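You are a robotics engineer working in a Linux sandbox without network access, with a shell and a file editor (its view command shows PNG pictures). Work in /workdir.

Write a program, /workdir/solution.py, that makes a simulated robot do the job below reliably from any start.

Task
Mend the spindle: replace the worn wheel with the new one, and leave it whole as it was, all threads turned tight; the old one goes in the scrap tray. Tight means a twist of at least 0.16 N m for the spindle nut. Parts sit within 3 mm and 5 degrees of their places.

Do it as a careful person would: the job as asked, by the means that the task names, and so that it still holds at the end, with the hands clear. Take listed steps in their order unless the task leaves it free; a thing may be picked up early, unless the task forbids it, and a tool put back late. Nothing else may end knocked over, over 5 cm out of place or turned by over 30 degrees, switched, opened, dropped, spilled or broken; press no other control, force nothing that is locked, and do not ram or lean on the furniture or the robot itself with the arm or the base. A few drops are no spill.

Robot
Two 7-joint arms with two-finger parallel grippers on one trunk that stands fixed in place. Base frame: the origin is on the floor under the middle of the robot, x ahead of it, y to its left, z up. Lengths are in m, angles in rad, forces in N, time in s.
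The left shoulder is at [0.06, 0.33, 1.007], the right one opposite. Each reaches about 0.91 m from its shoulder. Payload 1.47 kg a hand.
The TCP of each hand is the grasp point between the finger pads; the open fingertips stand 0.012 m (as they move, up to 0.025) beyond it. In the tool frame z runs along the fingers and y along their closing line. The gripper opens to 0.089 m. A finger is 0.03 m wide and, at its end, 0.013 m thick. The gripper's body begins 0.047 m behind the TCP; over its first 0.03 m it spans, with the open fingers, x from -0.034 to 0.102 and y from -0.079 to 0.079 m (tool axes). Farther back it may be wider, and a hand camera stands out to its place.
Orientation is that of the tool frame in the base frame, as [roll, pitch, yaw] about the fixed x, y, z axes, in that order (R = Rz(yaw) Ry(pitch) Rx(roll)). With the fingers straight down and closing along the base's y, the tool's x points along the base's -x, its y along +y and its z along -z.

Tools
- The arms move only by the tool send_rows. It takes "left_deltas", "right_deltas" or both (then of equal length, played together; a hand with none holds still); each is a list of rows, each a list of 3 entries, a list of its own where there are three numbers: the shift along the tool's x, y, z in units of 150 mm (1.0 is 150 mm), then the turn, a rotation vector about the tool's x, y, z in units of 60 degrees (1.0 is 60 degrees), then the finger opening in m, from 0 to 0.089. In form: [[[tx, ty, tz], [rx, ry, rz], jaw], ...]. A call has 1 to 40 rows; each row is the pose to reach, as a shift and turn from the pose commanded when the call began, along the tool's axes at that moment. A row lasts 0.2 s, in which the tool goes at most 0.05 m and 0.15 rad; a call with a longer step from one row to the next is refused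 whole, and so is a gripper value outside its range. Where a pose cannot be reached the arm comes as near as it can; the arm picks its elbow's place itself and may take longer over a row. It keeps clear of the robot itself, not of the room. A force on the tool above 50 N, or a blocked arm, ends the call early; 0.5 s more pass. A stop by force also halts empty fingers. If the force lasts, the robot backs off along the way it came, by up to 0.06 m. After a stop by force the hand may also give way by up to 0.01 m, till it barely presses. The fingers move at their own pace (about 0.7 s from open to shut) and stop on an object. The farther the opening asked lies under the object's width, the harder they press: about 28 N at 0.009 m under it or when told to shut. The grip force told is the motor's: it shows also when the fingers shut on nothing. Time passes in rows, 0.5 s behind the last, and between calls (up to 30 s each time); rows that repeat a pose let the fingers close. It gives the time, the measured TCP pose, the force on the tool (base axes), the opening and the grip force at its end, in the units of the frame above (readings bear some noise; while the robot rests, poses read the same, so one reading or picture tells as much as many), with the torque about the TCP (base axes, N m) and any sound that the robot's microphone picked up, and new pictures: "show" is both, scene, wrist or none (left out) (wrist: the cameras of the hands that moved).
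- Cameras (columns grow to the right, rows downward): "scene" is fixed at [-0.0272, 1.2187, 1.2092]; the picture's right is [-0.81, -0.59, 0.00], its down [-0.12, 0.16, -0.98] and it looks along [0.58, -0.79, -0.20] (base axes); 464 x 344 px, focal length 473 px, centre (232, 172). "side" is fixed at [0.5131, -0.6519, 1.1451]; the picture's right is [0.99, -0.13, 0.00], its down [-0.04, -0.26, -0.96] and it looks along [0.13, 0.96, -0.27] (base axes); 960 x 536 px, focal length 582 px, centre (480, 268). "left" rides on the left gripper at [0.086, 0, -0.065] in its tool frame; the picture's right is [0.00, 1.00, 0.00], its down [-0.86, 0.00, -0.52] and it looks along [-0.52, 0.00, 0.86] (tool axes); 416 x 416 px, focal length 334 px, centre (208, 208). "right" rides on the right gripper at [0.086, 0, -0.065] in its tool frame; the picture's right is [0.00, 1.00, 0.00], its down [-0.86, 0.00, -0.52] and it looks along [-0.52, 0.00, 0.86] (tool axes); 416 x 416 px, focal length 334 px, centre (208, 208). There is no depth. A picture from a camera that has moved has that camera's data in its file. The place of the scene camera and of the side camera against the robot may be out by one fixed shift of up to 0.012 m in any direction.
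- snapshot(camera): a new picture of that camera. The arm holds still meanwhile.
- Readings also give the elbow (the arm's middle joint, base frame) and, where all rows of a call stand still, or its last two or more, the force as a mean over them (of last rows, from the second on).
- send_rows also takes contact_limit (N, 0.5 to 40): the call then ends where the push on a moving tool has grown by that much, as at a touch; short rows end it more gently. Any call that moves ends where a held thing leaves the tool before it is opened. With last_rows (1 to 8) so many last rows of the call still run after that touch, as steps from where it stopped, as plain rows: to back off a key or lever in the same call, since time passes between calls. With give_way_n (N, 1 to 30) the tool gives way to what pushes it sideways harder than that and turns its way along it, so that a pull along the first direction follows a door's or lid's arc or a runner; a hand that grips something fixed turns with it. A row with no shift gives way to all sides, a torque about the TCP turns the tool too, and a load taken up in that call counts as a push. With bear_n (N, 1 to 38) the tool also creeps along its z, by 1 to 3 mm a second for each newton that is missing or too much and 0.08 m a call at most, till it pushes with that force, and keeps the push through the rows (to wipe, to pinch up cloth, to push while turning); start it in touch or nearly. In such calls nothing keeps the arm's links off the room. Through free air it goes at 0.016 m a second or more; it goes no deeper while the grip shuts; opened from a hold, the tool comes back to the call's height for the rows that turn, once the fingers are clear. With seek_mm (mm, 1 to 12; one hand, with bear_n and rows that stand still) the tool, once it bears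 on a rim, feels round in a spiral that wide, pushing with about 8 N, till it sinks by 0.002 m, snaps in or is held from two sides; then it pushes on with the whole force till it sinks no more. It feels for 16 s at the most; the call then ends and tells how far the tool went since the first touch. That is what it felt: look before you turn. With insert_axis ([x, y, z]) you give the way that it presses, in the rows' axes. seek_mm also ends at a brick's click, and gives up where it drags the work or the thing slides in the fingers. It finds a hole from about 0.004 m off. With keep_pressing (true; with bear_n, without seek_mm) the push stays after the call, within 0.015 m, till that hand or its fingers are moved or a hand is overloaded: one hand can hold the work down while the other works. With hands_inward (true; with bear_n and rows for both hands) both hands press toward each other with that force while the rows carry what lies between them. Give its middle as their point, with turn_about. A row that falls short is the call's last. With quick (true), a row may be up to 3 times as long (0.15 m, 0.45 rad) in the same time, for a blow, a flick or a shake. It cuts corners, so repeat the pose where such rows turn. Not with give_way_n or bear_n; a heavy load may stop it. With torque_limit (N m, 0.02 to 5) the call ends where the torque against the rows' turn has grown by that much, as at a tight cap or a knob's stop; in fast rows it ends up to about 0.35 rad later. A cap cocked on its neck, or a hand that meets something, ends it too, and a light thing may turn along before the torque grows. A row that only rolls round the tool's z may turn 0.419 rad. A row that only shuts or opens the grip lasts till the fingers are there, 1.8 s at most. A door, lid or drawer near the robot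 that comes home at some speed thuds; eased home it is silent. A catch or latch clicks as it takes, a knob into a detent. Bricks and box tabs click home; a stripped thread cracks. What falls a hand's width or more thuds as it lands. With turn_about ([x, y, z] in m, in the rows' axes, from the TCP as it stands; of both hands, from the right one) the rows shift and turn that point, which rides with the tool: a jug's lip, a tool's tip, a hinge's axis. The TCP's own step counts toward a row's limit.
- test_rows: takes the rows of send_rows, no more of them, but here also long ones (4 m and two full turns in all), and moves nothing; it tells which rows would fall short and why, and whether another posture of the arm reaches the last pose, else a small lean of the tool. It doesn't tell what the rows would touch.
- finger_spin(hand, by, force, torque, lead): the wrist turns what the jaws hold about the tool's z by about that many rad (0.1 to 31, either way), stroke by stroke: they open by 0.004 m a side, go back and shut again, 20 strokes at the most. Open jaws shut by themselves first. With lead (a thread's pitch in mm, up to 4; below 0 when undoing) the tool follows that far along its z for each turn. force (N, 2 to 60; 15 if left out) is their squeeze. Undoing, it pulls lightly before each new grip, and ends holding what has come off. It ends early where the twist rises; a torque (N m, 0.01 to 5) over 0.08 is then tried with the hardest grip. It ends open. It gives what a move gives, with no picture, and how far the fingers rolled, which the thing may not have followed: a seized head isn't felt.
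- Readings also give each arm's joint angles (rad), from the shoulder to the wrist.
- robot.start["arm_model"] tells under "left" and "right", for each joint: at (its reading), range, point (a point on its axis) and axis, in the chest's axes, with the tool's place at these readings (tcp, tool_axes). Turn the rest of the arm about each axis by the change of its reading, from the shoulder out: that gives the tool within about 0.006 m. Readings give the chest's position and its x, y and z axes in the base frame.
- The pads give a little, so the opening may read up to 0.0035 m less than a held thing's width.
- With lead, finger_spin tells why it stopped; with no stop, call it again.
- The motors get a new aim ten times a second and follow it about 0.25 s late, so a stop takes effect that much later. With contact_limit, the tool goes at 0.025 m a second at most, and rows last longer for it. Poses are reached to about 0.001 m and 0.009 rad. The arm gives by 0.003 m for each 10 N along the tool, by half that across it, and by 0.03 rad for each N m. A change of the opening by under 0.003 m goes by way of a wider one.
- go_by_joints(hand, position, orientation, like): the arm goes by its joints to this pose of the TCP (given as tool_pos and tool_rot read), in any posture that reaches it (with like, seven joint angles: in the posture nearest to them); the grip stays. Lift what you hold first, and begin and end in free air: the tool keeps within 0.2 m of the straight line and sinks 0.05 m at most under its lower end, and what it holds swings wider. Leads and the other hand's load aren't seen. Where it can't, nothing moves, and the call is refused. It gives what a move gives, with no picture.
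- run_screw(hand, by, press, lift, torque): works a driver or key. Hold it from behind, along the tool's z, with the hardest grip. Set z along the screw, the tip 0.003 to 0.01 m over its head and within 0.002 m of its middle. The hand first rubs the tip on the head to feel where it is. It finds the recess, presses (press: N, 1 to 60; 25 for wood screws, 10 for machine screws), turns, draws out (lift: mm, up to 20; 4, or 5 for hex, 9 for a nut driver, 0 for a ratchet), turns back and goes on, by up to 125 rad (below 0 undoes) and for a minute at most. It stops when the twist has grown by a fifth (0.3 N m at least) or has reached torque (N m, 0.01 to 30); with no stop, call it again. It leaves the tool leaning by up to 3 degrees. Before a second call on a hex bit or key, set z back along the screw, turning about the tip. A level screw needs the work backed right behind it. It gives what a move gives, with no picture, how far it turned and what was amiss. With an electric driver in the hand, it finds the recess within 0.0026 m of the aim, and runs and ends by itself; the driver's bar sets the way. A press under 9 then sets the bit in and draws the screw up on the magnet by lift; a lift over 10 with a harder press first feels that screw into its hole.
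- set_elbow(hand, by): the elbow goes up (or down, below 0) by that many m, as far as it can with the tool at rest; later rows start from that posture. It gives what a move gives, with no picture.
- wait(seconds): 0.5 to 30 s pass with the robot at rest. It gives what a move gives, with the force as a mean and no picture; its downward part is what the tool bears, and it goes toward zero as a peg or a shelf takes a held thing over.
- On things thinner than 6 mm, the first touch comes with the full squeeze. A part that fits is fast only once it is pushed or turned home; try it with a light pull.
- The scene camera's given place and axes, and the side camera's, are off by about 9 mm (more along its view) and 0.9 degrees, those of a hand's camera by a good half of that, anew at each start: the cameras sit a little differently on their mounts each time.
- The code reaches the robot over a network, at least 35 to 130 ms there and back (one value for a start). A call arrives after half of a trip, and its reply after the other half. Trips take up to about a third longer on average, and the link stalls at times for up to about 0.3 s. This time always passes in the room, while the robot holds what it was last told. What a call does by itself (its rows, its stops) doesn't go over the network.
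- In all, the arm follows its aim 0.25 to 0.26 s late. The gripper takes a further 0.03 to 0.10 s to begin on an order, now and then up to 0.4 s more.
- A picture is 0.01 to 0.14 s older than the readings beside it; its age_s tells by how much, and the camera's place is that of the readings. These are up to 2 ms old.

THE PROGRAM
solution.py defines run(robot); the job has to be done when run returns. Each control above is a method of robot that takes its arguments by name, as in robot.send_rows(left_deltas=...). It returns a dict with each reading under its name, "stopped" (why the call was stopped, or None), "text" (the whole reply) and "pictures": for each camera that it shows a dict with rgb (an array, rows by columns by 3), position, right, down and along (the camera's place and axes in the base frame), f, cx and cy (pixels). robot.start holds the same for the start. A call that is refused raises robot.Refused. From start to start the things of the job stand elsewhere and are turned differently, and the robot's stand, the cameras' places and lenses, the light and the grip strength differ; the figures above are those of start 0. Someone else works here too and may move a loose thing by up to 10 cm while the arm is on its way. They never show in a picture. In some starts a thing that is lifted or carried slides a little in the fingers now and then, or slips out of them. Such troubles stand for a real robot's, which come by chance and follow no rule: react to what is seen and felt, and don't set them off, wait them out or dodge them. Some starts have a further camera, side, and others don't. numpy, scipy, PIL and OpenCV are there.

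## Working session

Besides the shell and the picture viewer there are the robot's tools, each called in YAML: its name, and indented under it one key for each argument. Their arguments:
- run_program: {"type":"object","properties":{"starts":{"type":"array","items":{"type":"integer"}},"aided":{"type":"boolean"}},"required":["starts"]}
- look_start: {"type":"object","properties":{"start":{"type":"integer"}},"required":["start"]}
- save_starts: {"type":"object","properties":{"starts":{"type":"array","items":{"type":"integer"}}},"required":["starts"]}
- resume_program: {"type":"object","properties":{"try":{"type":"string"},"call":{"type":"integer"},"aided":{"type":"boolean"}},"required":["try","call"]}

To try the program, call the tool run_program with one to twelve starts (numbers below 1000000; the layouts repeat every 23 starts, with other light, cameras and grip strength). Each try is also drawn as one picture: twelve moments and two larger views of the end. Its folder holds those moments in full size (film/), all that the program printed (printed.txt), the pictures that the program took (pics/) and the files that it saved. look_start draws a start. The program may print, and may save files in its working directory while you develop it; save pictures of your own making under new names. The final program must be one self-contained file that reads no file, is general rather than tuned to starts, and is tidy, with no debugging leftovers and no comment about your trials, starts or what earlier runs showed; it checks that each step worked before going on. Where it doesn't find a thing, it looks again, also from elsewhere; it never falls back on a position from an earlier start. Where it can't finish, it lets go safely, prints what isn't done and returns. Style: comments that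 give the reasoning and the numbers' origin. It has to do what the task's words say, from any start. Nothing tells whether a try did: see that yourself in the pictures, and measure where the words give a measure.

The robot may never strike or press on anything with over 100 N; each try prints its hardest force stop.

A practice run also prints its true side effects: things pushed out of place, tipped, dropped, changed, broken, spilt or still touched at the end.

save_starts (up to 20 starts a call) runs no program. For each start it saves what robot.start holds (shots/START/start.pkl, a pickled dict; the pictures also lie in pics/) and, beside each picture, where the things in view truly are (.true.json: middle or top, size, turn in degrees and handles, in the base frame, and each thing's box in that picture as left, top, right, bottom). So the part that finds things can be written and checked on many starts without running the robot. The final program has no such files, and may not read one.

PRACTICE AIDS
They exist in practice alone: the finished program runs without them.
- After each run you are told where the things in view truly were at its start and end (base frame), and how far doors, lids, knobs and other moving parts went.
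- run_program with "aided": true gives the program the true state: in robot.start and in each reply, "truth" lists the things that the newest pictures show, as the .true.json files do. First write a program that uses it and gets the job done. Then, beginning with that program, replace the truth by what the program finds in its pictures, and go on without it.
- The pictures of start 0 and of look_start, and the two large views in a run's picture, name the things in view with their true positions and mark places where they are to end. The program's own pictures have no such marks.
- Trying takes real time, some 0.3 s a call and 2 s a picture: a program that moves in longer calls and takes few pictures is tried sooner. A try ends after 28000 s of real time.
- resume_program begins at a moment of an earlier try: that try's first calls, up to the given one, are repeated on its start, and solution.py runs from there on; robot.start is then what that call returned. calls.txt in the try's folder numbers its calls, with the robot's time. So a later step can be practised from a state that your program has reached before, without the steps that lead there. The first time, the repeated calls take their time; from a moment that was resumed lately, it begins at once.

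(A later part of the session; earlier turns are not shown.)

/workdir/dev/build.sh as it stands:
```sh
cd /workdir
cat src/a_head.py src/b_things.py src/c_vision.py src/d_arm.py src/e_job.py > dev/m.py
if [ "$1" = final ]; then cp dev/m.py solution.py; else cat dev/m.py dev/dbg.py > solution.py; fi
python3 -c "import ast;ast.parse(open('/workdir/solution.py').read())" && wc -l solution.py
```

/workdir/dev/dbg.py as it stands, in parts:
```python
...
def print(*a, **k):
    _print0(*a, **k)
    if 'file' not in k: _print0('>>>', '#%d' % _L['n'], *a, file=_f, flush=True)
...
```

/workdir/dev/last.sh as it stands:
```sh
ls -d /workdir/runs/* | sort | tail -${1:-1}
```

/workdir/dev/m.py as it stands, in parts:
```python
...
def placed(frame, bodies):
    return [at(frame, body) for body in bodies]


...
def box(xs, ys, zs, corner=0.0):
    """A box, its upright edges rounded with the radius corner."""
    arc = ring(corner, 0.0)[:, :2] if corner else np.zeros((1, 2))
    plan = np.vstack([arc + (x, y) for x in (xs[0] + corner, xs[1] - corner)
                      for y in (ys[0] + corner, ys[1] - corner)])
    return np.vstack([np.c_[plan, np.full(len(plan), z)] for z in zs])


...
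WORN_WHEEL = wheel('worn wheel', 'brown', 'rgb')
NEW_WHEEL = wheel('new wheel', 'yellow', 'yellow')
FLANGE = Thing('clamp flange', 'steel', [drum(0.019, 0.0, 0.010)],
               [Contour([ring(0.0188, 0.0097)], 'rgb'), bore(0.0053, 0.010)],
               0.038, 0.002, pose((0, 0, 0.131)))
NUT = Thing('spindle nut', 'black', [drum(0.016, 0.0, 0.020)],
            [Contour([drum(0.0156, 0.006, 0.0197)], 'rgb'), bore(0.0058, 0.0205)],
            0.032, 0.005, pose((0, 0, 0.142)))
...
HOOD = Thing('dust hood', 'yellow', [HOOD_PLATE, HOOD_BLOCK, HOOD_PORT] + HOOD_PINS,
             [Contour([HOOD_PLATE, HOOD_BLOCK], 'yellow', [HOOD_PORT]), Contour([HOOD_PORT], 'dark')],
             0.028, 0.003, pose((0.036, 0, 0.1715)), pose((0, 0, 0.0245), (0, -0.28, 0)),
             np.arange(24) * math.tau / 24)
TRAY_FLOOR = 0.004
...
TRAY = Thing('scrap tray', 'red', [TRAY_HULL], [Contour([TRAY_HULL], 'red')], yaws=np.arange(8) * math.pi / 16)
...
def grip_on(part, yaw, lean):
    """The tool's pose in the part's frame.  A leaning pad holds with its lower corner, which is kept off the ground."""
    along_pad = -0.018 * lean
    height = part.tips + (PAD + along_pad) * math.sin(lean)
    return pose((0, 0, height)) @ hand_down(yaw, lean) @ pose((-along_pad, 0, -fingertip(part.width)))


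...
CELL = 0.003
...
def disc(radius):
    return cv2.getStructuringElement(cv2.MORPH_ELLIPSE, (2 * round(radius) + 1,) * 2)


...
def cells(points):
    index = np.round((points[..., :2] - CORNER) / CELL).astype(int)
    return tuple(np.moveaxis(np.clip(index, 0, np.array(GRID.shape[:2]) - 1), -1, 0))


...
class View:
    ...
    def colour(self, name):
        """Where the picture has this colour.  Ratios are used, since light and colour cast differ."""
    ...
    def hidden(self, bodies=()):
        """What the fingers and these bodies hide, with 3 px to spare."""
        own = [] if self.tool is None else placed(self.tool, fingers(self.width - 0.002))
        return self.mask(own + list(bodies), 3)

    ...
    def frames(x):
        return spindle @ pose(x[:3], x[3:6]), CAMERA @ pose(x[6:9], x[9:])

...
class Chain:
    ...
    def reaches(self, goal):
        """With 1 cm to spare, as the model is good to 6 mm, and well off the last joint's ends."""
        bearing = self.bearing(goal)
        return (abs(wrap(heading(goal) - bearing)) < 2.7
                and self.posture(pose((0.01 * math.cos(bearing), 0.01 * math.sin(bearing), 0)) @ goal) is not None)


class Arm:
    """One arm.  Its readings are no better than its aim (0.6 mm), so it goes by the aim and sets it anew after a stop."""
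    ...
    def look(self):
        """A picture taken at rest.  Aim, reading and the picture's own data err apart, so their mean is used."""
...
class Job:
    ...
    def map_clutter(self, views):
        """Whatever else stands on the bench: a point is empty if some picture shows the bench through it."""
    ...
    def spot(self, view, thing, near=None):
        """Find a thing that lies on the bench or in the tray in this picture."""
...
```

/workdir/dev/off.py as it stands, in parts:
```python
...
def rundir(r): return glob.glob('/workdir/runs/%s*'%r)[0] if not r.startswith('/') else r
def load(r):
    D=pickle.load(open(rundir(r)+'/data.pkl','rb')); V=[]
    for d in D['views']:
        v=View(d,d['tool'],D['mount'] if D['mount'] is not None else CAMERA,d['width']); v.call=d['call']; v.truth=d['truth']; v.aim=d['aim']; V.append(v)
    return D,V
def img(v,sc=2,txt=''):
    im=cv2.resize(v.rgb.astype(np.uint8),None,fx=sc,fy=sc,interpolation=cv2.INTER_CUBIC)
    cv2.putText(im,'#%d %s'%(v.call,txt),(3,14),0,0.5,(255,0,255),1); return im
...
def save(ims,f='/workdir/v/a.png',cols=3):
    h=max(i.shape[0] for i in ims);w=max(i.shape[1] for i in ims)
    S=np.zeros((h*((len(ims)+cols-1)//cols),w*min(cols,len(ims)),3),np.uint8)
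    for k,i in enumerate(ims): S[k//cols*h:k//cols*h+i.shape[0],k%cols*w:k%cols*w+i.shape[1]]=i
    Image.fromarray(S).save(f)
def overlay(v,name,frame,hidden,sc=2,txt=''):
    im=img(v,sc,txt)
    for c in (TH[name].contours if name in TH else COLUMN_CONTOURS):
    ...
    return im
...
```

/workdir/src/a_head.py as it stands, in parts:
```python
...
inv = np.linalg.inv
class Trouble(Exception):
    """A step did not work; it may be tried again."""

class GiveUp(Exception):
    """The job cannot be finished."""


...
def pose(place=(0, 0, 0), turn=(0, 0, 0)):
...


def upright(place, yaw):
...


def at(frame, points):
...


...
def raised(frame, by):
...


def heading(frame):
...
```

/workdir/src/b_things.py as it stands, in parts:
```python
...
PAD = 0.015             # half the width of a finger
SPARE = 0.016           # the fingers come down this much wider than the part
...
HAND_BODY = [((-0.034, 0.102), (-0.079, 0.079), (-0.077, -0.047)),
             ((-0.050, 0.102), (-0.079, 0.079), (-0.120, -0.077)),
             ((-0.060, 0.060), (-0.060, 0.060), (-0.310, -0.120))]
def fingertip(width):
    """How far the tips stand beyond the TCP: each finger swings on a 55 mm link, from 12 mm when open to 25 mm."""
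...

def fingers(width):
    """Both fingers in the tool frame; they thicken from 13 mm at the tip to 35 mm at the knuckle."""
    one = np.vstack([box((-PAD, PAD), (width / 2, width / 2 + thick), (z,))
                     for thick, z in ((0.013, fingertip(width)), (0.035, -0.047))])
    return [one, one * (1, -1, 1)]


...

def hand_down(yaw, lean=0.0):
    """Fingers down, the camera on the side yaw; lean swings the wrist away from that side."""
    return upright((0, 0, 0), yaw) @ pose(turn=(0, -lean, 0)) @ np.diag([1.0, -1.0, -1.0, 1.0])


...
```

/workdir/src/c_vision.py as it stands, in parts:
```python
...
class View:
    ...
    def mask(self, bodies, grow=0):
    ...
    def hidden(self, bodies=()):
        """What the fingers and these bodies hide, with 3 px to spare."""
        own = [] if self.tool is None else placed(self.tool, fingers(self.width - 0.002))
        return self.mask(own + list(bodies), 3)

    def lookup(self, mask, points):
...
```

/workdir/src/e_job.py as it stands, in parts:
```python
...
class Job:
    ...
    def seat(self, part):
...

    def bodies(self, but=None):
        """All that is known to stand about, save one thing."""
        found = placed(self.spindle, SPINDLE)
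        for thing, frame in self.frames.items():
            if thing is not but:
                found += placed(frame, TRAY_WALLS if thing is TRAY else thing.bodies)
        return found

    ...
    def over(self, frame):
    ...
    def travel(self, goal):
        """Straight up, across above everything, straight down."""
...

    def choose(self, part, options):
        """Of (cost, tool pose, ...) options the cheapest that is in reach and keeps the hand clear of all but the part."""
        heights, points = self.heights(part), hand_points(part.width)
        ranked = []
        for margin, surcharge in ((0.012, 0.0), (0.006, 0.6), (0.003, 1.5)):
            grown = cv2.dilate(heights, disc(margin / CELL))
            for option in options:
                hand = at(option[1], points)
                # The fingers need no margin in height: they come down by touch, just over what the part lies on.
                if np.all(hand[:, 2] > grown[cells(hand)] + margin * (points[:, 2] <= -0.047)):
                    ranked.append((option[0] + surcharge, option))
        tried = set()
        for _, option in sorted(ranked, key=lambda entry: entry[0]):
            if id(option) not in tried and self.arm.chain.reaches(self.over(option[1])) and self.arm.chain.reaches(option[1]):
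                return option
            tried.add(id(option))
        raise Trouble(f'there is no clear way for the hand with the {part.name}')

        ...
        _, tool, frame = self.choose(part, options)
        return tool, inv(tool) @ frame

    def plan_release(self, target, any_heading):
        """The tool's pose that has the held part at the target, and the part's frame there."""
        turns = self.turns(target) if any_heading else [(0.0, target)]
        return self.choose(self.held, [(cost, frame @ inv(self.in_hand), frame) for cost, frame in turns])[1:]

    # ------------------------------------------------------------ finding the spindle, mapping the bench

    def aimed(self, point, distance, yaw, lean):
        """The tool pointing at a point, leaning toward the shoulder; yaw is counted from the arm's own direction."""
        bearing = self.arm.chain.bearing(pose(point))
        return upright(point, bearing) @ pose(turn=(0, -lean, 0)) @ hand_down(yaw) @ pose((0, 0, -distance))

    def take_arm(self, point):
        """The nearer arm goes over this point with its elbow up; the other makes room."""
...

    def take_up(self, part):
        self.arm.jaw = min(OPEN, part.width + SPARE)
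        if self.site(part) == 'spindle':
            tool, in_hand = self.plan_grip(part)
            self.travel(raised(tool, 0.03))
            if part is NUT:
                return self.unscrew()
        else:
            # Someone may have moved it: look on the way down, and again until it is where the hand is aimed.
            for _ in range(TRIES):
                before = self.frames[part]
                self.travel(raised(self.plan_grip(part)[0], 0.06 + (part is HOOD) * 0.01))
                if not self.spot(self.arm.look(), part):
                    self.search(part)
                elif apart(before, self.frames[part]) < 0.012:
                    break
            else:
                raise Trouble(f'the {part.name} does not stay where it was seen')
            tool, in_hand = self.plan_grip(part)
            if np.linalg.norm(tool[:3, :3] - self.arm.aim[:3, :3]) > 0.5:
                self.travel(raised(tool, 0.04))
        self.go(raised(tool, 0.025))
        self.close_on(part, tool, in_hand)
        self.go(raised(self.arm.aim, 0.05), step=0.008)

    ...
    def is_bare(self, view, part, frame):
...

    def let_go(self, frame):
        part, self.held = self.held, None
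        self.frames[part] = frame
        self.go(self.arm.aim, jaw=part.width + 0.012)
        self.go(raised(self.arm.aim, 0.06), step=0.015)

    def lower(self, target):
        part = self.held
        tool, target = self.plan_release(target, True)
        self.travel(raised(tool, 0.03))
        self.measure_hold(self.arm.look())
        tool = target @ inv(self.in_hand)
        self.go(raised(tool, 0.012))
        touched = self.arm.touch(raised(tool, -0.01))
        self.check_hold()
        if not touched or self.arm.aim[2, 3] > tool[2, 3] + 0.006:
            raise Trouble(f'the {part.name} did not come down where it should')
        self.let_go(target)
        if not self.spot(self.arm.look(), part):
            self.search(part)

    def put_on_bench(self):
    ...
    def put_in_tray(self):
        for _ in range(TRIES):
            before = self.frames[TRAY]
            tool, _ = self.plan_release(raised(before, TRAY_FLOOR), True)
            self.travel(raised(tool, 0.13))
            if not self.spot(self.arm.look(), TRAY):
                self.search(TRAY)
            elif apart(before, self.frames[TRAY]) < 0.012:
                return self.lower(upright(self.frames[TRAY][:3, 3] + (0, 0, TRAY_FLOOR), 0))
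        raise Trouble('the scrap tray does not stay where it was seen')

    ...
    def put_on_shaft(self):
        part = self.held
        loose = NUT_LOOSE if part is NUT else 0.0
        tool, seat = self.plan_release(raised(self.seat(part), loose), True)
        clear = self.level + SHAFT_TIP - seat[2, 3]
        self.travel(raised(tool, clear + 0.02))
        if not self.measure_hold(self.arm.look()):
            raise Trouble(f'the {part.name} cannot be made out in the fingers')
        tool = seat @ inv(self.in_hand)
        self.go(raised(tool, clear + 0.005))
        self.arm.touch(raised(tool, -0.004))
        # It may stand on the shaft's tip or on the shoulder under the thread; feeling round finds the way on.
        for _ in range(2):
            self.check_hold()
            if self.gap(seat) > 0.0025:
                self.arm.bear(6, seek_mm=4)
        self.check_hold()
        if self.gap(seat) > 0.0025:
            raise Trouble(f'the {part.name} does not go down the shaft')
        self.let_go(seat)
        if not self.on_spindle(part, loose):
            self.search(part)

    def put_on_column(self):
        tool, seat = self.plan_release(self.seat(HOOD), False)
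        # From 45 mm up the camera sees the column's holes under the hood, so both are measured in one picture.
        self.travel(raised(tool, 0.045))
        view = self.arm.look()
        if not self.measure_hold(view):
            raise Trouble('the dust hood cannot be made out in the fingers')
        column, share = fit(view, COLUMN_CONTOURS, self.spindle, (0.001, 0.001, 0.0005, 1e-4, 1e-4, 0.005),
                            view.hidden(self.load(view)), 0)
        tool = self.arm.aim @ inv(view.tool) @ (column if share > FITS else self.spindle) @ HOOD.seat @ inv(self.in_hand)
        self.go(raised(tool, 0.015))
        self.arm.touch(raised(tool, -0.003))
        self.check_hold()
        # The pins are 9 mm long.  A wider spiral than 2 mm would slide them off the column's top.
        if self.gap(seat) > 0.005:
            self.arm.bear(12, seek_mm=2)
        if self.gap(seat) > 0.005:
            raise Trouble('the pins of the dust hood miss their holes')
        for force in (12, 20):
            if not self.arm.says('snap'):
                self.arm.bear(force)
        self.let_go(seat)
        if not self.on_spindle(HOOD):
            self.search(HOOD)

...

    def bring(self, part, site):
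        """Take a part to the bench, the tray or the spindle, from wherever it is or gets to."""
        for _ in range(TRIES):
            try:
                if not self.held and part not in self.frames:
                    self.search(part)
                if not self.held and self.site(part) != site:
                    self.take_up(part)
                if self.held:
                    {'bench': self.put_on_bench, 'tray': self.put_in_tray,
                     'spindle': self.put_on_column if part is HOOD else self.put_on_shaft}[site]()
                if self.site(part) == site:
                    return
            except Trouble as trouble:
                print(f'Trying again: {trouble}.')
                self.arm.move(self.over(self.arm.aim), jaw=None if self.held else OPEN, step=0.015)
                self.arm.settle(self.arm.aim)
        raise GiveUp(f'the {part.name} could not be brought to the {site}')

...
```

View /workdir/v/a.png

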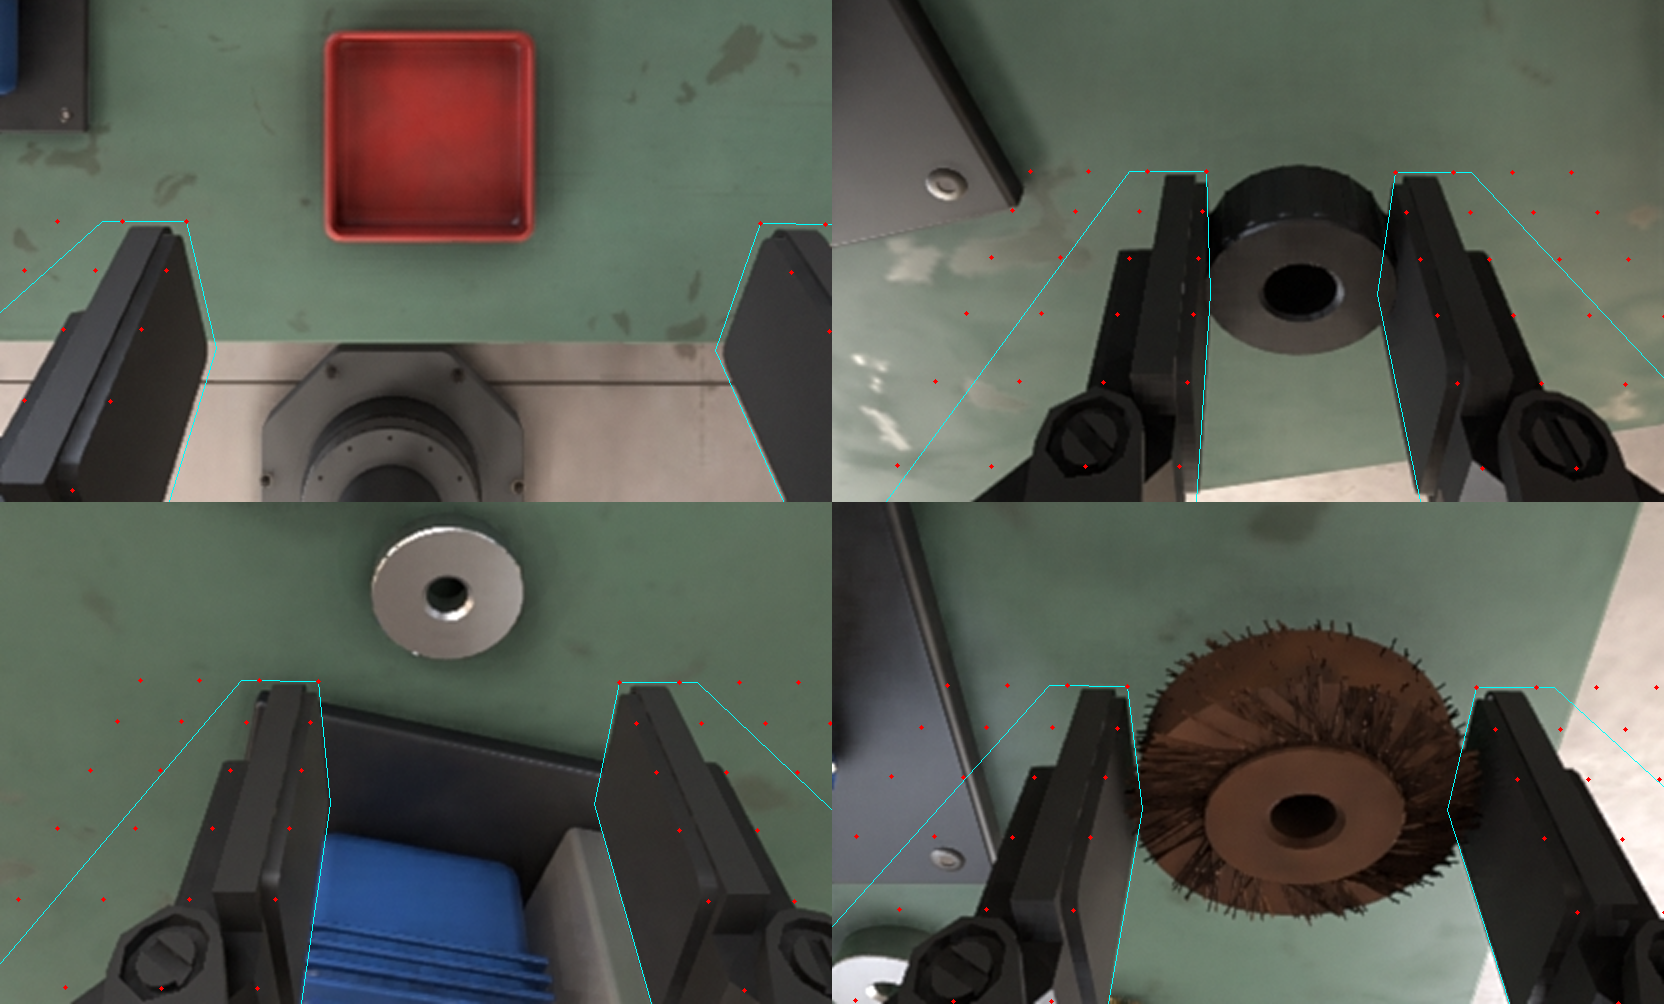

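```bash
cd /workdir; python3 - <<'E'
s=open('src/b_things.py').read()
a=s.index('def fingers(width)'); b=s.index('def hand_down')
s=s[:a]+'''def finger_spans(opening, tip):
    """Both fingers as boxes in the tool frame: 13 mm thick for the last 40 mm, 30 mm at the knuckle."""
    return [((-PAD, PAD), sorted((side * opening / 2, side * (opening / 2 + thick))), zs)
            for side in (-1, 1) for thick, zs in ((0.013, (tip - 0.04, tip)), (0.030, (-0.047, tip - 0.04)))]


def hand_points(width):
    """Points under 1 cm apart all through the hand, its fingers SPARE wider than the part and as long as when shut."""
    points = []
    for spans in HAND_BODY + finger_spans(width + SPARE, fingertip(width)):
        axes = [np.linspace(low, high, 2 + int((high - low) / 0.01)) for low, high in spans]
        points.append(np.stack(np.meshgrid(*axes), -1).reshape(-1, 3))
    return np.vstack(points)


'''+s[b:]
open('src/b_things.py','w').write(s)
s=open('src/c_vision.py').read()
s=s.replace('''        own = [] if self.tool is None else placed(self.tool, fingers(self.width - 0.002))
        return self.mask(own + list(bodies), 3)
''','''        fingers = [box(*spans) for spans in finger_spans(self.width, fingertip(self.width))]
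        return self.mask(placed(self.tool, fingers) + list(bodies), 3)
''')
open('src/c_vision.py','w').write(s)
E
bash dev/build.sh
```

```text
1199 solution.py
```

run_program:
  starts: [0]
  aided: true

```text
start 0: the program ran to its end; ended at 371 s after 153 calls; force stops 0; side effects: none; picture: runs/014_start0/film.png
truly, at the start (base frame, m): backing flange middle [0.705, 0.25, 0.82], turned -90.0 degrees; sanding drum middle [0.705, 0.25, 0.834], turned -90.0 degrees; spacer middle [0.705, 0.25, 0.849], turned -90.0 degrees; new wheel middle [0.629, 0.422, 0.748], turned 120.0 degrees; clamp flange middle [0.705, 0.25, 0.876], turned -90.0 degrees; spindle nut middle [0.705, 0.25, 0.892], turned -90.0 degrees; dust hood middle [0.718, 0.25, 0.909], turned -90.0 degrees; worn wheel middle [0.705, 0.25, 0.863], turned -90.0 degrees; scrap top [0.645, -0.05, 0.744], turned -90.0 degrees
truly, at the end (base frame, m): backing flange middle [0.705, 0.25, 0.82], turned -90.0 degrees; sanding drum middle [0.705, 0.25, 0.834], turned -90.0 degrees; spacer middle [0.705, 0.25, 0.849], turned -90.0 degrees; new wheel middle [0.629, 0.422, 0.748], turned 120.0 degrees; clamp flange middle [0.687, 0.372, 0.745], turned 15.0 degrees; spindle nut middle [0.647, 0.109, 0.75], turned -104.0 degrees; dust hood middle [0.638, 0.571, 0.755], turned -90.0 degrees; worn wheel middle [0.572, 0.25, 0.748], turned -180.0 degrees; scrap top [0.645, -0.05, 0.744], turned -90.0 degrees
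Trying again: there is no clear way for the hand with the worn wheel.
Trying again: there is no clear way for the hand with the worn wheel.
Trying again: there is no clear way for the hand with the worn wheel.
Trying again: there is no clear way for the hand with the worn wheel.
Trying again: there is no clear way for the hand with the worn wheel.
Trying again: there is no clear way for the hand with the worn wheel.
Stopped: the worn wheel could not be brought to the tray.
Not done: scrap the worn wheel; put on the new wheel; put on the clamp flange; put on the spindle nut; tighten the spindle nut; put on the dust hood.
```

```bash
cd /workdir; cat $(bash dev/last.sh)/log.txt | cut -c1-230 | tail -n +36
```

```text
#116 take_up ['worn wheel']
  grip yaw 0 lean 0 [ 0.   0.  23.2]
#124 put_in_tray []
>>> #124 Trying again: there is no clear way for the hand with the worn wheel.
#126 put_in_tray []
>>> #126 Trying again: there is no clear way for the hand with the worn wheel.
#128 put_in_tray []
>>> #128 Trying again: there is no clear way for the hand with the worn wheel.
#130 put_in_tray []
>>> #130 Trying again: there is no clear way for the hand with the worn wheel.
#132 put_in_tray []
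>>> #132 Trying again: there is no clear way for the hand with the worn wheel.
#134 put_in_tray []
>>> #134 Trying again: there is no clear way for the hand with the worn wheel.
>>> #136 Stopped: the worn wheel could not be brought to the tray.
>>> #136 Not done: scrap the worn wheel; put on the new wheel; put on the clamp flange; put on the spindle nut; tighten the spindle nut; put on the dust hood.
#136 withdraw []
#136 put_on_bench []
  bare True [-132.6    0.3    0. ]
  #145 hold worn wheel True [0.87, 0.38, 0.72] [-2.9 -0.4 23.4] rot [-0.2 -1.   0. ] err [ 0.3  1.9 -1.5] true [0.573, 0.252, 0.779] tilt 0/0.9 age 0
   #147 send_rows {} [0.5709, 0.2499, 0.7628] 0.0579 [0.1, 0.1, -0.3] ['stopped in row 5 (left hand): touch']
  #151 spot worn wheel True [0.83] err [-0.3  1.1 -1.4] true [0.572, 0.25, 0.748] tilt 0/0.2 age 0
calls 153 cpu 16
```

```bash
cd /workdir; python3 - <<'E'
s=open('src/e_job.py').read()
a=s.index('    def choose(self'); b=s.index('    # ------------------------------------------------------------ finding the spindle')
s=s[:a]+'''    def usable(self, part, options):
        """Of (cost, tool pose, part's frame) options, cheapest first, those in reach that keep the hand clear."""
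        heights, points = self.heights(part), hand_points(part.width)
        # The fingers need no margin in height: they come down by touch, just over what the part lies on.
        body = points[:, 2] <= -0.047
        margins = [(cv2.dilate(heights, disc(margin / CELL)), margin, surcharge)
                   for margin, surcharge in ((0.012, 0.0), (0.006, 0.6), (0.003, 1.5))]
        ranked = []
        for cost, tool, frame in options:
            hand = at(tool, points)
            for grown, margin, surcharge in margins:
                if np.all(hand[:, 2] > grown[cells(hand)] + margin * body):
                    ranked.append((cost + surcharge, tool, frame))
                    break
        for _, tool, frame in sorted(ranked, key=lambda option: option[0]):
            if self.arm.chain.reaches(self.over(tool)) and self.arm.chain.reaches(tool):
                yield tool, frame

    def turns(self, frame):
        """The frame turned about the vertical to every 15 degrees, each with a cost that favours the spindle's heading."""
        for yaw in np.arange(-11, 13) * math.pi / 12:
            turn = heading(self.spindle) + yaw - heading(frame)
            yield 0.4 * abs(yaw), upright(frame[:3, 3], turn) @ pose(-frame[:3, 3]) @ frame

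    def plan_release(self, part, in_hand, target):
        """The tool's pose that has the part at the target and the part's frame there, or None."""
        keyed = part is HOOD and target[2, 3] > self.level + 0.1
        turns = [(0.0, target)] if keyed else self.turns(target)
        return next(self.usable(part, [(cost, frame @ inv(in_hand), frame) for cost, frame in turns]), None)

    def plan_grip(self, part, target):
        """The tool's pose, and the part's frame in it: if it can be, a grip that also serves at the target."""
        frame = self.frames[part]
        leans = np.radians([0, 10, 20, 30, 40])
        if part is HOOD:
            options = [(abs(yaw) + 2 * abs(lean - leans[1]), frame @ grip_on(part, yaw, lean), frame)
                       for yaw in np.arange(-11, 13) * math.pi / 12 for lean in leans]
        else:
            options = [(cost + 2 * lean, turned @ grip_on(part, 0, lean), turned)
                       for cost, turned in self.turns(frame) for lean in leans]
        grips = []
        for tool, frame in self.usable(part, options):
            in_hand = inv(tool) @ frame
            if not any(np.allclose(in_hand, other) for _, other in grips):
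                if target is None or self.plan_release(part, in_hand, target):
                    return tool, in_hand
                grips.append((tool, in_hand))
        if not grips:
            raise Trouble(f'there is no clear way for the hand to the {part.name}')
        return grips[0]

'''+s[b:]
s=s.replace("def take_up(self, part):","def take_up(self, part, target):").replace("self.plan_grip(part)","self.plan_grip(part, target)")
s=s.replace('''    def lower(self, target):
        part = self.held
        tool, target = self.plan_release(target, True)
''','''    def lower(self, tool, target):
        part = self.held
''')
s=s.replace('''            try:
                tool, target = self.plan_release(target, True)
            except Trouble:
                continue
            self.travel(self.over(tool))
            if self.is_bare(self.arm.look(), part, target):
                return self.lower(target)
''','''            plan = self.plan_release(part, self.in_hand, target)
            if plan:
                self.travel(self.over(plan[0]))
                if self.is_bare(self.arm.look(), part, plan[1]):
                    return self.lower(*plan)
''')
s=s.replace('''            tool, _ = self.plan_release(raised(before, TRAY_FLOOR), True)
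            self.travel(raised(tool, 0.13))
''','''            self.travel(raised(self.release_at(self.target(self.held, 'tray'))[0], 0.13))
''')
s=s.replace("return self.lower(upright(self.frames[TRAY][:3, 3] + (0, 0, TRAY_FLOOR), 0))","return self.lower(*self.release_at(self.target(self.held, 'tray')))")
s=s.replace("self.plan_release(raised(self.seat(part), loose), True)","self.release_at(raised(self.seat(part), loose))")
s=s.replace("self.plan_release(self.seat(HOOD), False)","self.release_at(self.seat(HOOD))")
s=s.replace('''    def let_go(self, frame):''','''    def release_at(self, target):
        plan = self.plan_release(self.held, self.in_hand, target)
        if plan is None:
            raise BadGrip(f'the grip on the {self.held.name} does not serve where it is to go')
        return plan

    def let_go(self, frame):''')
s=s.replace('''    def bodies(self, but=None):''','''    def target(self, part, site):
        """The frame that a part is to have at a site; on the bench any will do."""
        if site == 'tray':
            return upright(self.frames[TRAY][:3, 3] + (0, 0, TRAY_FLOOR), 0)
        return self.seat(part) if site == 'spindle' else None

    def bodies(self, but=None):''')
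s=s.replace('''                    self.take_up(part)
                if self.held:
                    {'bench': self.put_on_bench, 'tray': self.put_in_tray,
                     'spindle': self.put_on_column if part is HOOD else self.put_on_shaft}[site]()
''','''                    self.take_up(part, self.target(part, site))
                if self.held:
                    self.put(site)
''')
s=s.replace('''    def bring(self, part, site):''','''    def put(self, site):
        try:
            if site == 'tray':
                return self.put_in_tray()
            if site == 'spindle':
                return self.put_on_column() if self.held is HOOD else self.put_on_shaft()
        except BadGrip as trouble:
            print(f'Setting it down for a new grip: {trouble}.')
        return self.put_on_bench()

    def bring(self, part, site):''')
s=s.replace("raise Trouble(f'the {part.name} cannot be made out","raise BadGrip(f'the {part.name} cannot be made out").replace("raise Trouble('the dust hood cannot be made out","raise BadGrip('the dust hood cannot be made out")
open('src/e_job.py','w').write(s)
s=open('src/a_head.py').read()
s=s.replace('''class GiveUp''','''class BadGrip(Trouble):
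    """The part has to be set down and gripped anew."""


class GiveUp''')
open('src/a_head.py','w').write(s)
E
bash dev/build.sh
```

```text
1229 solution.py
```

run_program:
  starts: [0,13]
  aided: true

```text
start 0: the program ran to its end; ended at 708 s after 290 calls; force stops 0; side effects: none; picture: runs/015_start0/film.png
truly, at the start (base frame, m): backing flange middle [0.705, 0.25, 0.82], turned -90.0 degrees; sanding drum middle [0.705, 0.25, 0.834], turned -90.0 degrees; spacer middle [0.705, 0.25, 0.849], turned -90.0 degrees; new wheel middle [0.629, 0.422, 0.748], turned 120.0 degrees; clamp flange middle [0.705, 0.25, 0.876], turned -90.0 degrees; spindle nut middle [0.705, 0.25, 0.892], turned -90.0 degrees; dust hood middle [0.718, 0.25, 0.909], turned -90.0 degrees; worn wheel middle [0.705, 0.25, 0.863], turned -90.0 degrees; scrap top [0.645, -0.05, 0.744], turned -90.0 degrees
truly, at the end (base frame, m): backing flange middle [0.705, 0.25, 0.82], turned -90.0 degrees; sanding drum middle [0.705, 0.25, 0.834], turned -90.0 degrees; spacer middle [0.705, 0.25, 0.849], turned -90.0 degrees; new wheel middle [0.705, 0.25, 0.863], turned 120.0 degrees; clamp flange middle [0.705, 0.25, 0.876], turned -75.0 degrees; spindle nut middle [0.705, 0.25, 0.892], turned -90.0 degrees; dust hood middle [0.718, 0.25, 0.909], turned -90.0 degrees; worn wheel middle [0.647, -0.049, 0.752], turned -90.0 degrees; scrap top [0.645, -0.05, 0.744], turned -90.0 degrees

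start 13: the program ran to its end; ended at 401 s after 172 calls; force stops 0; side effects: none; picture: runs/015_start13/film.png
truly, at the start (base frame, m): backing flange middle [0.711, -0.286, 0.82], turned -135.0 degrees; sanding drum middle [0.711, -0.286, 0.834], turned -135.0 degrees; new wheel middle [0.882, -0.285, 0.748], turned -138.0 degrees; clamp flange middle [0.711, -0.286, 0.876], turned -135.0 degrees; spindle nut middle [0.711, -0.286, 0.892], turned -135.0 degrees; dust hood middle [0.72, -0.295, 0.909], turned -135.0 degrees; worn wheel middle [0.711, -0.286, 0.863], turned -135.0 degrees; scrap top [0.456, -0.456, 0.744], turned -135.0 degrees; scrap tray middle [0.456, -0.456, 0.755], turned -135.0 degrees
truly, at the end (base frame, m): backing flange middle [0.711, -0.286, 0.82], turned -135.0 degrees; sanding drum middle [0.711, -0.286, 0.834], turned -135.0 degrees; spacer middle [0.711, -0.286, 0.849], turned -135.0 degrees; new wheel middle [0.882, -0.285, 0.748], turned -138.0 degrees; clamp flange middle [0.553, -0.326, 0.745], turned -135.0 degrees; spindle nut middle [0.612, -0.388, 0.75], turned 23.0 degrees; dust hood middle [0.538, -0.637, 0.755], turned -135.0 degrees; worn wheel middle [0.458, -0.456, 0.752], turned -135.0 degrees; scrap top [0.456, -0.456, 0.744], turned -135.0 degrees
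Trying again: there is no clear way for the hand to the new wheel.
Trying again: there is no clear way for the hand to the new wheel.
Trying again: there is no clear way for the hand to the new wheel.
Trying again: there is no clear way for the hand to the new wheel.
Trying again: there is no clear way for the hand to the new wheel.
Trying again: there is no clear way for the hand to the new wheel.
Stopped: the new wheel could not be brought to the spindle.
Not done: put on the new wheel; put on the clamp flange; put on the spindle nut; tighten the spindle nut; put on the dust hood.
```

```bash
cd /workdir; for d in $(bash dev/last.sh 2); do echo $d; cat $d/log.txt | cut -c1-230 | grep -v '^#.* \(bring\|put_on_bench\)' ; done | tail -n +28
```

```text
  #114 hold clamp flange True [0.97, 0.89, 0.98] [ 0.3  0.2 24.2] rot [ 0.  -1.1 -0. ] err [0.3 1.2 1.7] true [0.688, 0.373, 0.776] tilt 0/1.1 age 0
   #116 send_rows {} [0.6867, 0.3724, 0.7665] 0.0378 [0.3, -0.2, 0.5] ['stopped in row 4 (left hand): touch']
  #120 spot clamp flange True [1.0] err [0.1 1.9 1.7] true [0.687, 0.372, 0.745] tilt 0/0.8 age 0
#120 take_up ['worn wheel']
  grip yaw 0 lean 10 [-3.8  0.  25.2]
#128 put_in_tray []
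  #134 spot scrap tray True [1.0] err [-0.2  0.8  0.9]
  #140 hold worn wheel True [0.87, 0.86, 0.87] [-5.9  0.4 26.5] rot [  0.  -11.2   0.1] err [-1.3 -1.4 -0.1] true [0.646, -0.048, 0.78] tilt 0/1.1 age 0
   #142 send_rows {} [0.6466, -0.0478, 0.7703] 0.0581 [-0.4, -0.8, 0.3] ['stopped in row 5 (left hand): touch']
  #146 spot worn wheel True [0.77] err [ 0.6 -0.5  0.6] true [0.647, -0.049, 0.752] tilt 0/0.4 age 0
#146 take_up ['new wheel']
  grip yaw 0 lean 0 [ 0.   0.  23.2]
  #152 spot new wheel True [0.74] err [-1.4 -0.2  0.6] true [0.629, 0.422, 0.748] tilt 0/0.3 age 0
  grip yaw 0 lean 0 [-0.   0.  23.2]
#156 put_on_shaft []
  #162 hold new wheel True [0.83, 0.43, 0.83] [-1.   0.7 23.1] rot [-0.5 -1.  -0.1] err [-2.1 -0.5 -0.4] true [0.707, 0.25, 0.924] tilt 0/1.2 age 0
   #164 send_rows {} [0.7049, 0.2498, 0.916] 0.0579 [0.4, 0.1, 0.0] ['stopped in row 4 (left hand): touch']
  gap 37.1
   #165 send_rows {'bear_n': 6, 'seek_mm': 4} [0.7045, 0.2508, 0.8777] 0.0579 [0.6, -0.1, 0.5] ['the left tool went since the first touch: [-0.0015, 0.0007, -0.023]', 'stopped in row 3 (left hand): it sank and bears again, or is h
  gap -1.2
  gap -1.2
  #173 on_spindle new wheel True [0.73] off seat [0.3 0.6 0.2] err [0.1 0.9 1. ] true [0.705, 0.25, 0.863] tilt 0/0.6 age 0
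#173 take_up ['clamp flange']
  grip yaw 60 lean 1 [-0.  0. 26.]
  #179 spot clamp flange True [0.99] err [1.3 0.9 1.7] true [0.687, 0.372, 0.745] tilt 0/0.8 age 0
  grip yaw 90 lean 1 [ 0.  0. 26.]
#187 put_on_shaft []
  #193 hold clamp flange True [0.9, 0.91, 0.47] [ 0.2  0.2 26. ] rot [ 0.3  1.3 -0. ] err [ 0.5 -0.8  2.5] true [0.705, 0.251, 0.917] tilt 1/1.4 age 0
   #195 send_rows {} [0.7066, 0.2503, 0.8996] 0.0367 [-0.1, 0.1, -0.1] ['stopped in row 7 (left hand): touch']
  gap 1.8
  gap 1.8
  gap 1.8
  #203 on_spindle clamp flange True [1.0] off seat [1.1 0.7 2.7] err [1.1 0.9 3.5] true [0.705, 0.25, 0.876] tilt 0/0.9 age 0
#203 take_up ['spindle nut']
  grip yaw -15 lean 0 [ 0.   0.  29.5]
  #209 spot spindle nut True [0.84] err [ 0.3 -0.4  1.4] true [0.648, 0.109, 0.75] tilt 0/0.1 age 0
  grip yaw -15 lean 0 [ 0.   0.  29.5]
#213 put_on_shaft []
  #219 hold spindle nut True [0.99, 0.98, 0.99] [ 0.5  0.2 27.8] rot [-0.3  0.4  0. ] err [ 1.7 -0.   2.1] true [0.704, 0.25, 0.926] tilt 1/0.5 age 0
   #221 send_rows {} [0.7062, 0.2496, 0.9231] 0.0321 [2.7, -0.5, 1.1] ['stopped in row 3 (left hand): touch']
  gap 5.5
   #222 send_rows {'bear_n': 6, 'seek_mm': 4} [0.7057, 0.2488, 0.9187] 0.0321 [4.7, 4.3, 6.1] ['the left tool went since the first touch: [0.0004, -0.0001, -0.0003]']
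  gap 1.1
  gap 1.1
  #230 on_spindle spindle nut True [0.89] off seat [1.  0.  9.1] err [1.  0.2 3. ] true [0.705, 0.25, 0.899] tilt 0/0.5 age 0
#230 tighten []
   #233 finger_spin {'by': 12.566370614359172} [0.7034, 0.2506, 0.9212] 0.048 [0.1, 0.5, -0.2] ['fingers rolled: 12.566', 'strokes: 5']
  #241 on_spindle spindle nut True [0.88] off seat [ 1.2 -0.1  5.8] err [1.2 0.1 1.7] true [0.705, 0.25, 0.897] tilt 0/0.7 age 0
   #244 finger_spin {'by': 12.566370614359172} [0.7053, 0.2505, 0.917] 0.048 [0.1, -0.1, -0.4] ['fingers rolled: 12.566', 'strokes: 6']
  #252 on_spindle spindle nut True [0.91] off seat [ 0.9 -0.8  3.7] err [ 0.9 -0.7  2.6] true [0.705, 0.25, 0.894] tilt 0/0.7 age 0
   #255 finger_spin {'by': 12.566370614359172} [0.7037, 0.2498, 0.9163] 0.048 [-0.3, 0.1, 0.1] ['fingers rolled: 11.921', 'strokes: 7', 'stopped: the twist at the wrist rose to the torque asked for']
  #263 on_spindle spindle nut True [0.89] off seat [ 1.1 -0.4  2. ] err [ 1.1 -0.3  2.8] true [0.705, 0.25, 0.892] tilt 0/0.7 age 0
#263 take_up ['dust hood']
  grip yaw 0 lean 26 [-4.   0.  29.7]
  #269 spot dust hood True [0.93] err [-0.2 -0.7  0.3] true [0.638, 0.572, 0.755] tilt 17/16.5 age 0
  grip yaw 0 lean 26 [-4.   0.  29.7]
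#273 put_on_column []
  #278 hold dust hood True [0.71, 0.71, 0.58] [-4.6  0.1 28.7] rot [-0.5 -9.2 -0. ] err [-0.4 -0.   1.1] true [0.718, 0.25, 0.954] tilt 0/0.8 age 0
   #280 send_rows {} [0.7396, 0.2498, 0.9494] 0.0279 [-0.8, -0.3, -1.1] ['stopped in row 4 (left hand): touch']
  gap 8.0
   #281 send_rows {'bear_n': 12, 'seek_mm': 2} [0.739, 0.2503, 0.9424] 0.0279 [0.3, 0.1, -0.3] ['the left tool went since the first touch: [-0.0005, 0.0, -0.0009]', 'heard: snap', 'stopped in row 3 (left hand): it sank and bears a
  gap 1.0
  #288 on_spindle dust hood True [0.69, 0.92] off seat [ 0.2 -0.1  0.1] err [0.2 0.2 1. ] true [0.718, 0.25, 0.909] tilt 0/0.3 age 0
#288 withdraw []
calls 290 cpu 15
/workdir/runs/015_start13
first [0.22, 0.19, 0.19, 0.23, 0.23, 0.23, 0.95, 0.95, 0.95] [ 711.5 -281.5  749.5] -44.9
calibration share 0.98
  #37 spot scrap tray True [1.0] err [ 1.9  0.3 -0.5]
  #37 spot new wheel False [] err [-882.  285. -740.] true [0.882, -0.285, 0.748] tilt 0/0.0 age 0
  #37 spot new wheel True [0.93] err [ 0.9  0.8 -0.5] true [0.882, -0.285, 0.748] tilt 0/0.1 age 0
spindle [ 711.1 -286.   739.5] -44.80 cal [ 3.6 -0.5  8.7] [-3.1  3.6  0.2]
#37 take_up ['dust hood']
  grip yaw -0 lean 10 [-4.   0.  29.7]
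   #44 send_rows {} [0.7351, -0.3097, 0.9913] 0.0279 [0.3, 0.3, 0.3] ['heard: pop']
  bare True [ 145.7 -369.6   24.5]
  #53 hold dust hood True [0.73, 0.73, 0.64] [-4.3  0.1 29.3] rot [  0.1 -11.7  -0. ] err [-0.2 -0.2  1.9] true [0.539, -0.636, 0.784] tilt 16/14.2 age 0
   #55 send_rows {} [0.5463, -0.6444, 0.7924] 0.0279 [0.2, 0.9, 0.9] ['stopped in row 5 (right hand): touch']
  #59 spot dust hood True [0.91] err [-0.  -0.1 -0.9] true [0.538, -0.637, 0.755] tilt 17/16.7 age 0
#59 take_up ['spindle nut']
  grip yaw 0 lean 0 [ 0.  -0.  29.5]
   #66 finger_spin {'by': -12.566370614359172} [0.7095, -0.286, 0.915] 0.0481 [0.0, 0.8, 0.3] ['fingers rolled: -12.566', 'strokes: 5']
   #70 finger_spin {'by': -12.566370614359172} [0.7104, -0.2858, 0.9149] 0.0481 [0.0, -0.8, 0.4] ['fingers rolled: -12.566', 'strokes: 5']
   #74 finger_spin {'by': -12.566370614359172} [0.7097, -0.2863, 0.919] 0.0476 [-0.1, -0.3, -0.7] ['fingers rolled: -12.566', 'strokes: 5']
   #78 finger_spin {'by': -12.566370614359172} [0.7113, -0.2853, 0.924] 0.0317 [0.6, 0.9, -0.4] ['fingers rolled: -3.142', 'strokes: 2', 'stopped: it has come off its thread and is still held']
  bare True [   1.6 -142.2    0. ]
  #91 hold spindle nut True [0.85, 0.52, 0.85] [-0.3  0.1 29.4] rot [ 0.  -0.3  0. ] err [-0.3  0.5  1.3] true [0.613, -0.388, 0.777] tilt 0/0.3 age 0
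   #93 send_rows {} [0.6123, -0.3871, 0.7701] 0.0317 [0.7, 0.2, 0.3] ['stopped in row 4 (right hand): touch']
  #97 spot spindle nut False [0.37] err [-612.  388. -740.] true [0.612, -0.388, 0.75] tilt 0/0.0 age 0
#97 search ['spindle nut']
  #104 on_spindle spindle nut False [0.43] err [ 99.1 102.  141.5] true [0.612, -0.388, 0.75] tilt 0/0.0 age 0
  #109 spot spindle nut True [1.0] err [ 0.6 -1.3 -0.4] true [0.612, -0.388, 0.75] tilt 0/0.0 age 0
#109 take_up ['clamp flange']
  grip yaw 0 lean 0 [ 0.  0. 26.]
  bare True [ -83.3 -141.9    0. ]
  #126 hold clamp flange True [0.68, 0.68, 0.45] [-1.3  0.1 26. ] rot [ 0.2 -0.9 -0. ] err [-0.6 -0.2  0.4] true [0.551, -0.325, 0.774] tilt 0/0.8 age 0
   #128 send_rows {} [0.553, -0.3265, 0.7661] 0.0379 [-0.4, 0.0, -0.4] ['stopped in row 4 (right hand): touch']
  #132 spot clamp flange True [0.98] err [-0.4  0.9  0.1] true [0.553, -0.326, 0.745] tilt 0/0.5 age 0
#132 take_up ['worn wheel']
  grip yaw 0 lean 0 [ 0.   0.  23.2]
#140 put_in_tray []
  #146 spot scrap tray True [0.85] err [-0.8  1.8 -1.3]
  #152 hold worn wheel True [0.67, 0.42, 0.56] [-1.6  0.1 24. ] rot [-0.7 -1.4 -0. ] err [-1.8  2.  -2. ] true [0.456, -0.455, 0.781] tilt 1/1.6 age 0
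   #154 send_rows {} [0.4573, -0.456, 0.7658] 0.0581 [0.0, 0.7, -0.9] ['stopped in row 4 (right hand): touch']
  #158 spot worn wheel True [0.87] err [-0.5  0.9 -1.4] true [0.458, -0.456, 0.752] tilt 0/0.1 age 0
#158 take_up ['new wheel']
>>> #158 Trying again: there is no clear way for the hand to the new wheel.
#160 take_up ['new wheel']
>>> #160 Trying again: there is no clear way for the hand to the new wheel.
#162 take_up ['new wheel']
>>> #162 Trying again: there is no clear way for the hand to the new wheel.
#164 take_up ['new wheel']
>>> #164 Trying again: there is no clear way for the hand to the new wheel.
#166 take_up ['new wheel']
>>> #166 Trying again: there is no clear way for the hand to the new wheel.
#168 take_up ['new wheel']
>>> #168 Trying again: there is no clear way for the hand to the new wheel.
>>> #170 Stopped: the new wheel could not be brought to the spindle.
>>> #170 Not done: put on the new wheel; put on the clamp flange; put on the spindle nut; tighten the spindle nut; put on the dust hood.
#170 withdraw []
calls 172 cpu 24
```

```bash
cd /workdir; cat >> dev/off.py <<'E'
def job_of(r):
    D,V=load(r); s=int(rundir(r).split('start')[-1])%23
    class R: Refused=Exception
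    R.start=pickle.load(open('/workdir/shots/%d/start.pkl'%s,'rb')); R.start['arm_model']=pickle.load(open('/workdir/dev/arm_model0.pkl','rb'))
    j=Job(R); j.arm=Arm(R,'right' if s in (5,13) else 'left'); j.spindle=D['spindle']; j.arm.mount=D['mount']
    views=V[:D['cal'][0]]
    j.frames={p:j.seat(p) for p in (HOOD,NUT,FLANGE,WORN_WHEEL)}
    j.bench=np.any([view.plan(view.colour('bench'), j.level) for view in views], 0)
    for t in (TRAY,NEW_WHEEL): any(j.spot(v,t) for v in views[::-1])
    j.map_clutter(views)
    return j,D,V
E
python3 - <<'E'
import sys; sys.path.insert(0,'/workdir/dev')
from off import *
j,D,V=job_of('015_start13')
for p in (HOOD,NUT,FLANGE,WORN_WHEEL): del j.frames[p]
F=j.frames[NEW_WHEEL]; H=j.heights(NEW_WHEEL); G=cv2.dilate(H,disc(2)); pts=hand_points(0.058)
for lean in (20,30,40,50,60):
    row=''
    for c,t in j.turns(F):
        tool=t@grip_on(NEW_WHEEL,0,math.radians(lean)); h=at(tool,pts)
        row+=' %s%s%s'%('c' if np.all(h[:,2]>G[cells(h)]+0.006*(pts[:,2]<=-0.047)) else '.','r' if j.arm.chain.reaches(tool) else '.','o' if j.arm.chain.reaches(j.over(tool)) else '.')
    print(lean,row[20:])
print('  ',''.join('%4d'%(15*k) for k in range(-6,13)))
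ims=[img(v,1.3) for v in V if v.call in (28,31,34)]
k=[i for i,v in enumerate(V) if v.call==97][0]; f=[f for f in D['fits'] if f[0]==k][0]
ims+=[overlay(V[k],f[1],f[2],V[k].hidden(),1.3),overlay(V[k],f[1],f[6],V[k].hidden(),1.3), cv2.imread('/workdir/runs/015_start13/map.png')[:,130:,::-1]]
save(ims)
E
```

```text
20  ... ... c.. c.. c.. ... ... ... ... ... ... ... ... ... c.. c.. c.. ... ...
30  c.. ... c.. c.. c.. ... ... ... ... .r. .r. ... ... ... c.. ... ... ... ...
40  c.. c.. c.. c.. c.. ... ... .r. .ro .ro .ro .ro ... ... ... ... ... ... ...
50  c.. c.. c.. c.. c.. ... ... .ro .ro ..o .ro .ro .ro ... ... ... ... ... ...
60  c.. c.. c.. c.. c.. ... ..o .ro .ro .ro .ro .ro .ro ... ... ... ... ... ...
    -90 -75 -60 -45 -30 -15   0  15  30  45  60  75  90 105 120 135 150 165 180
```

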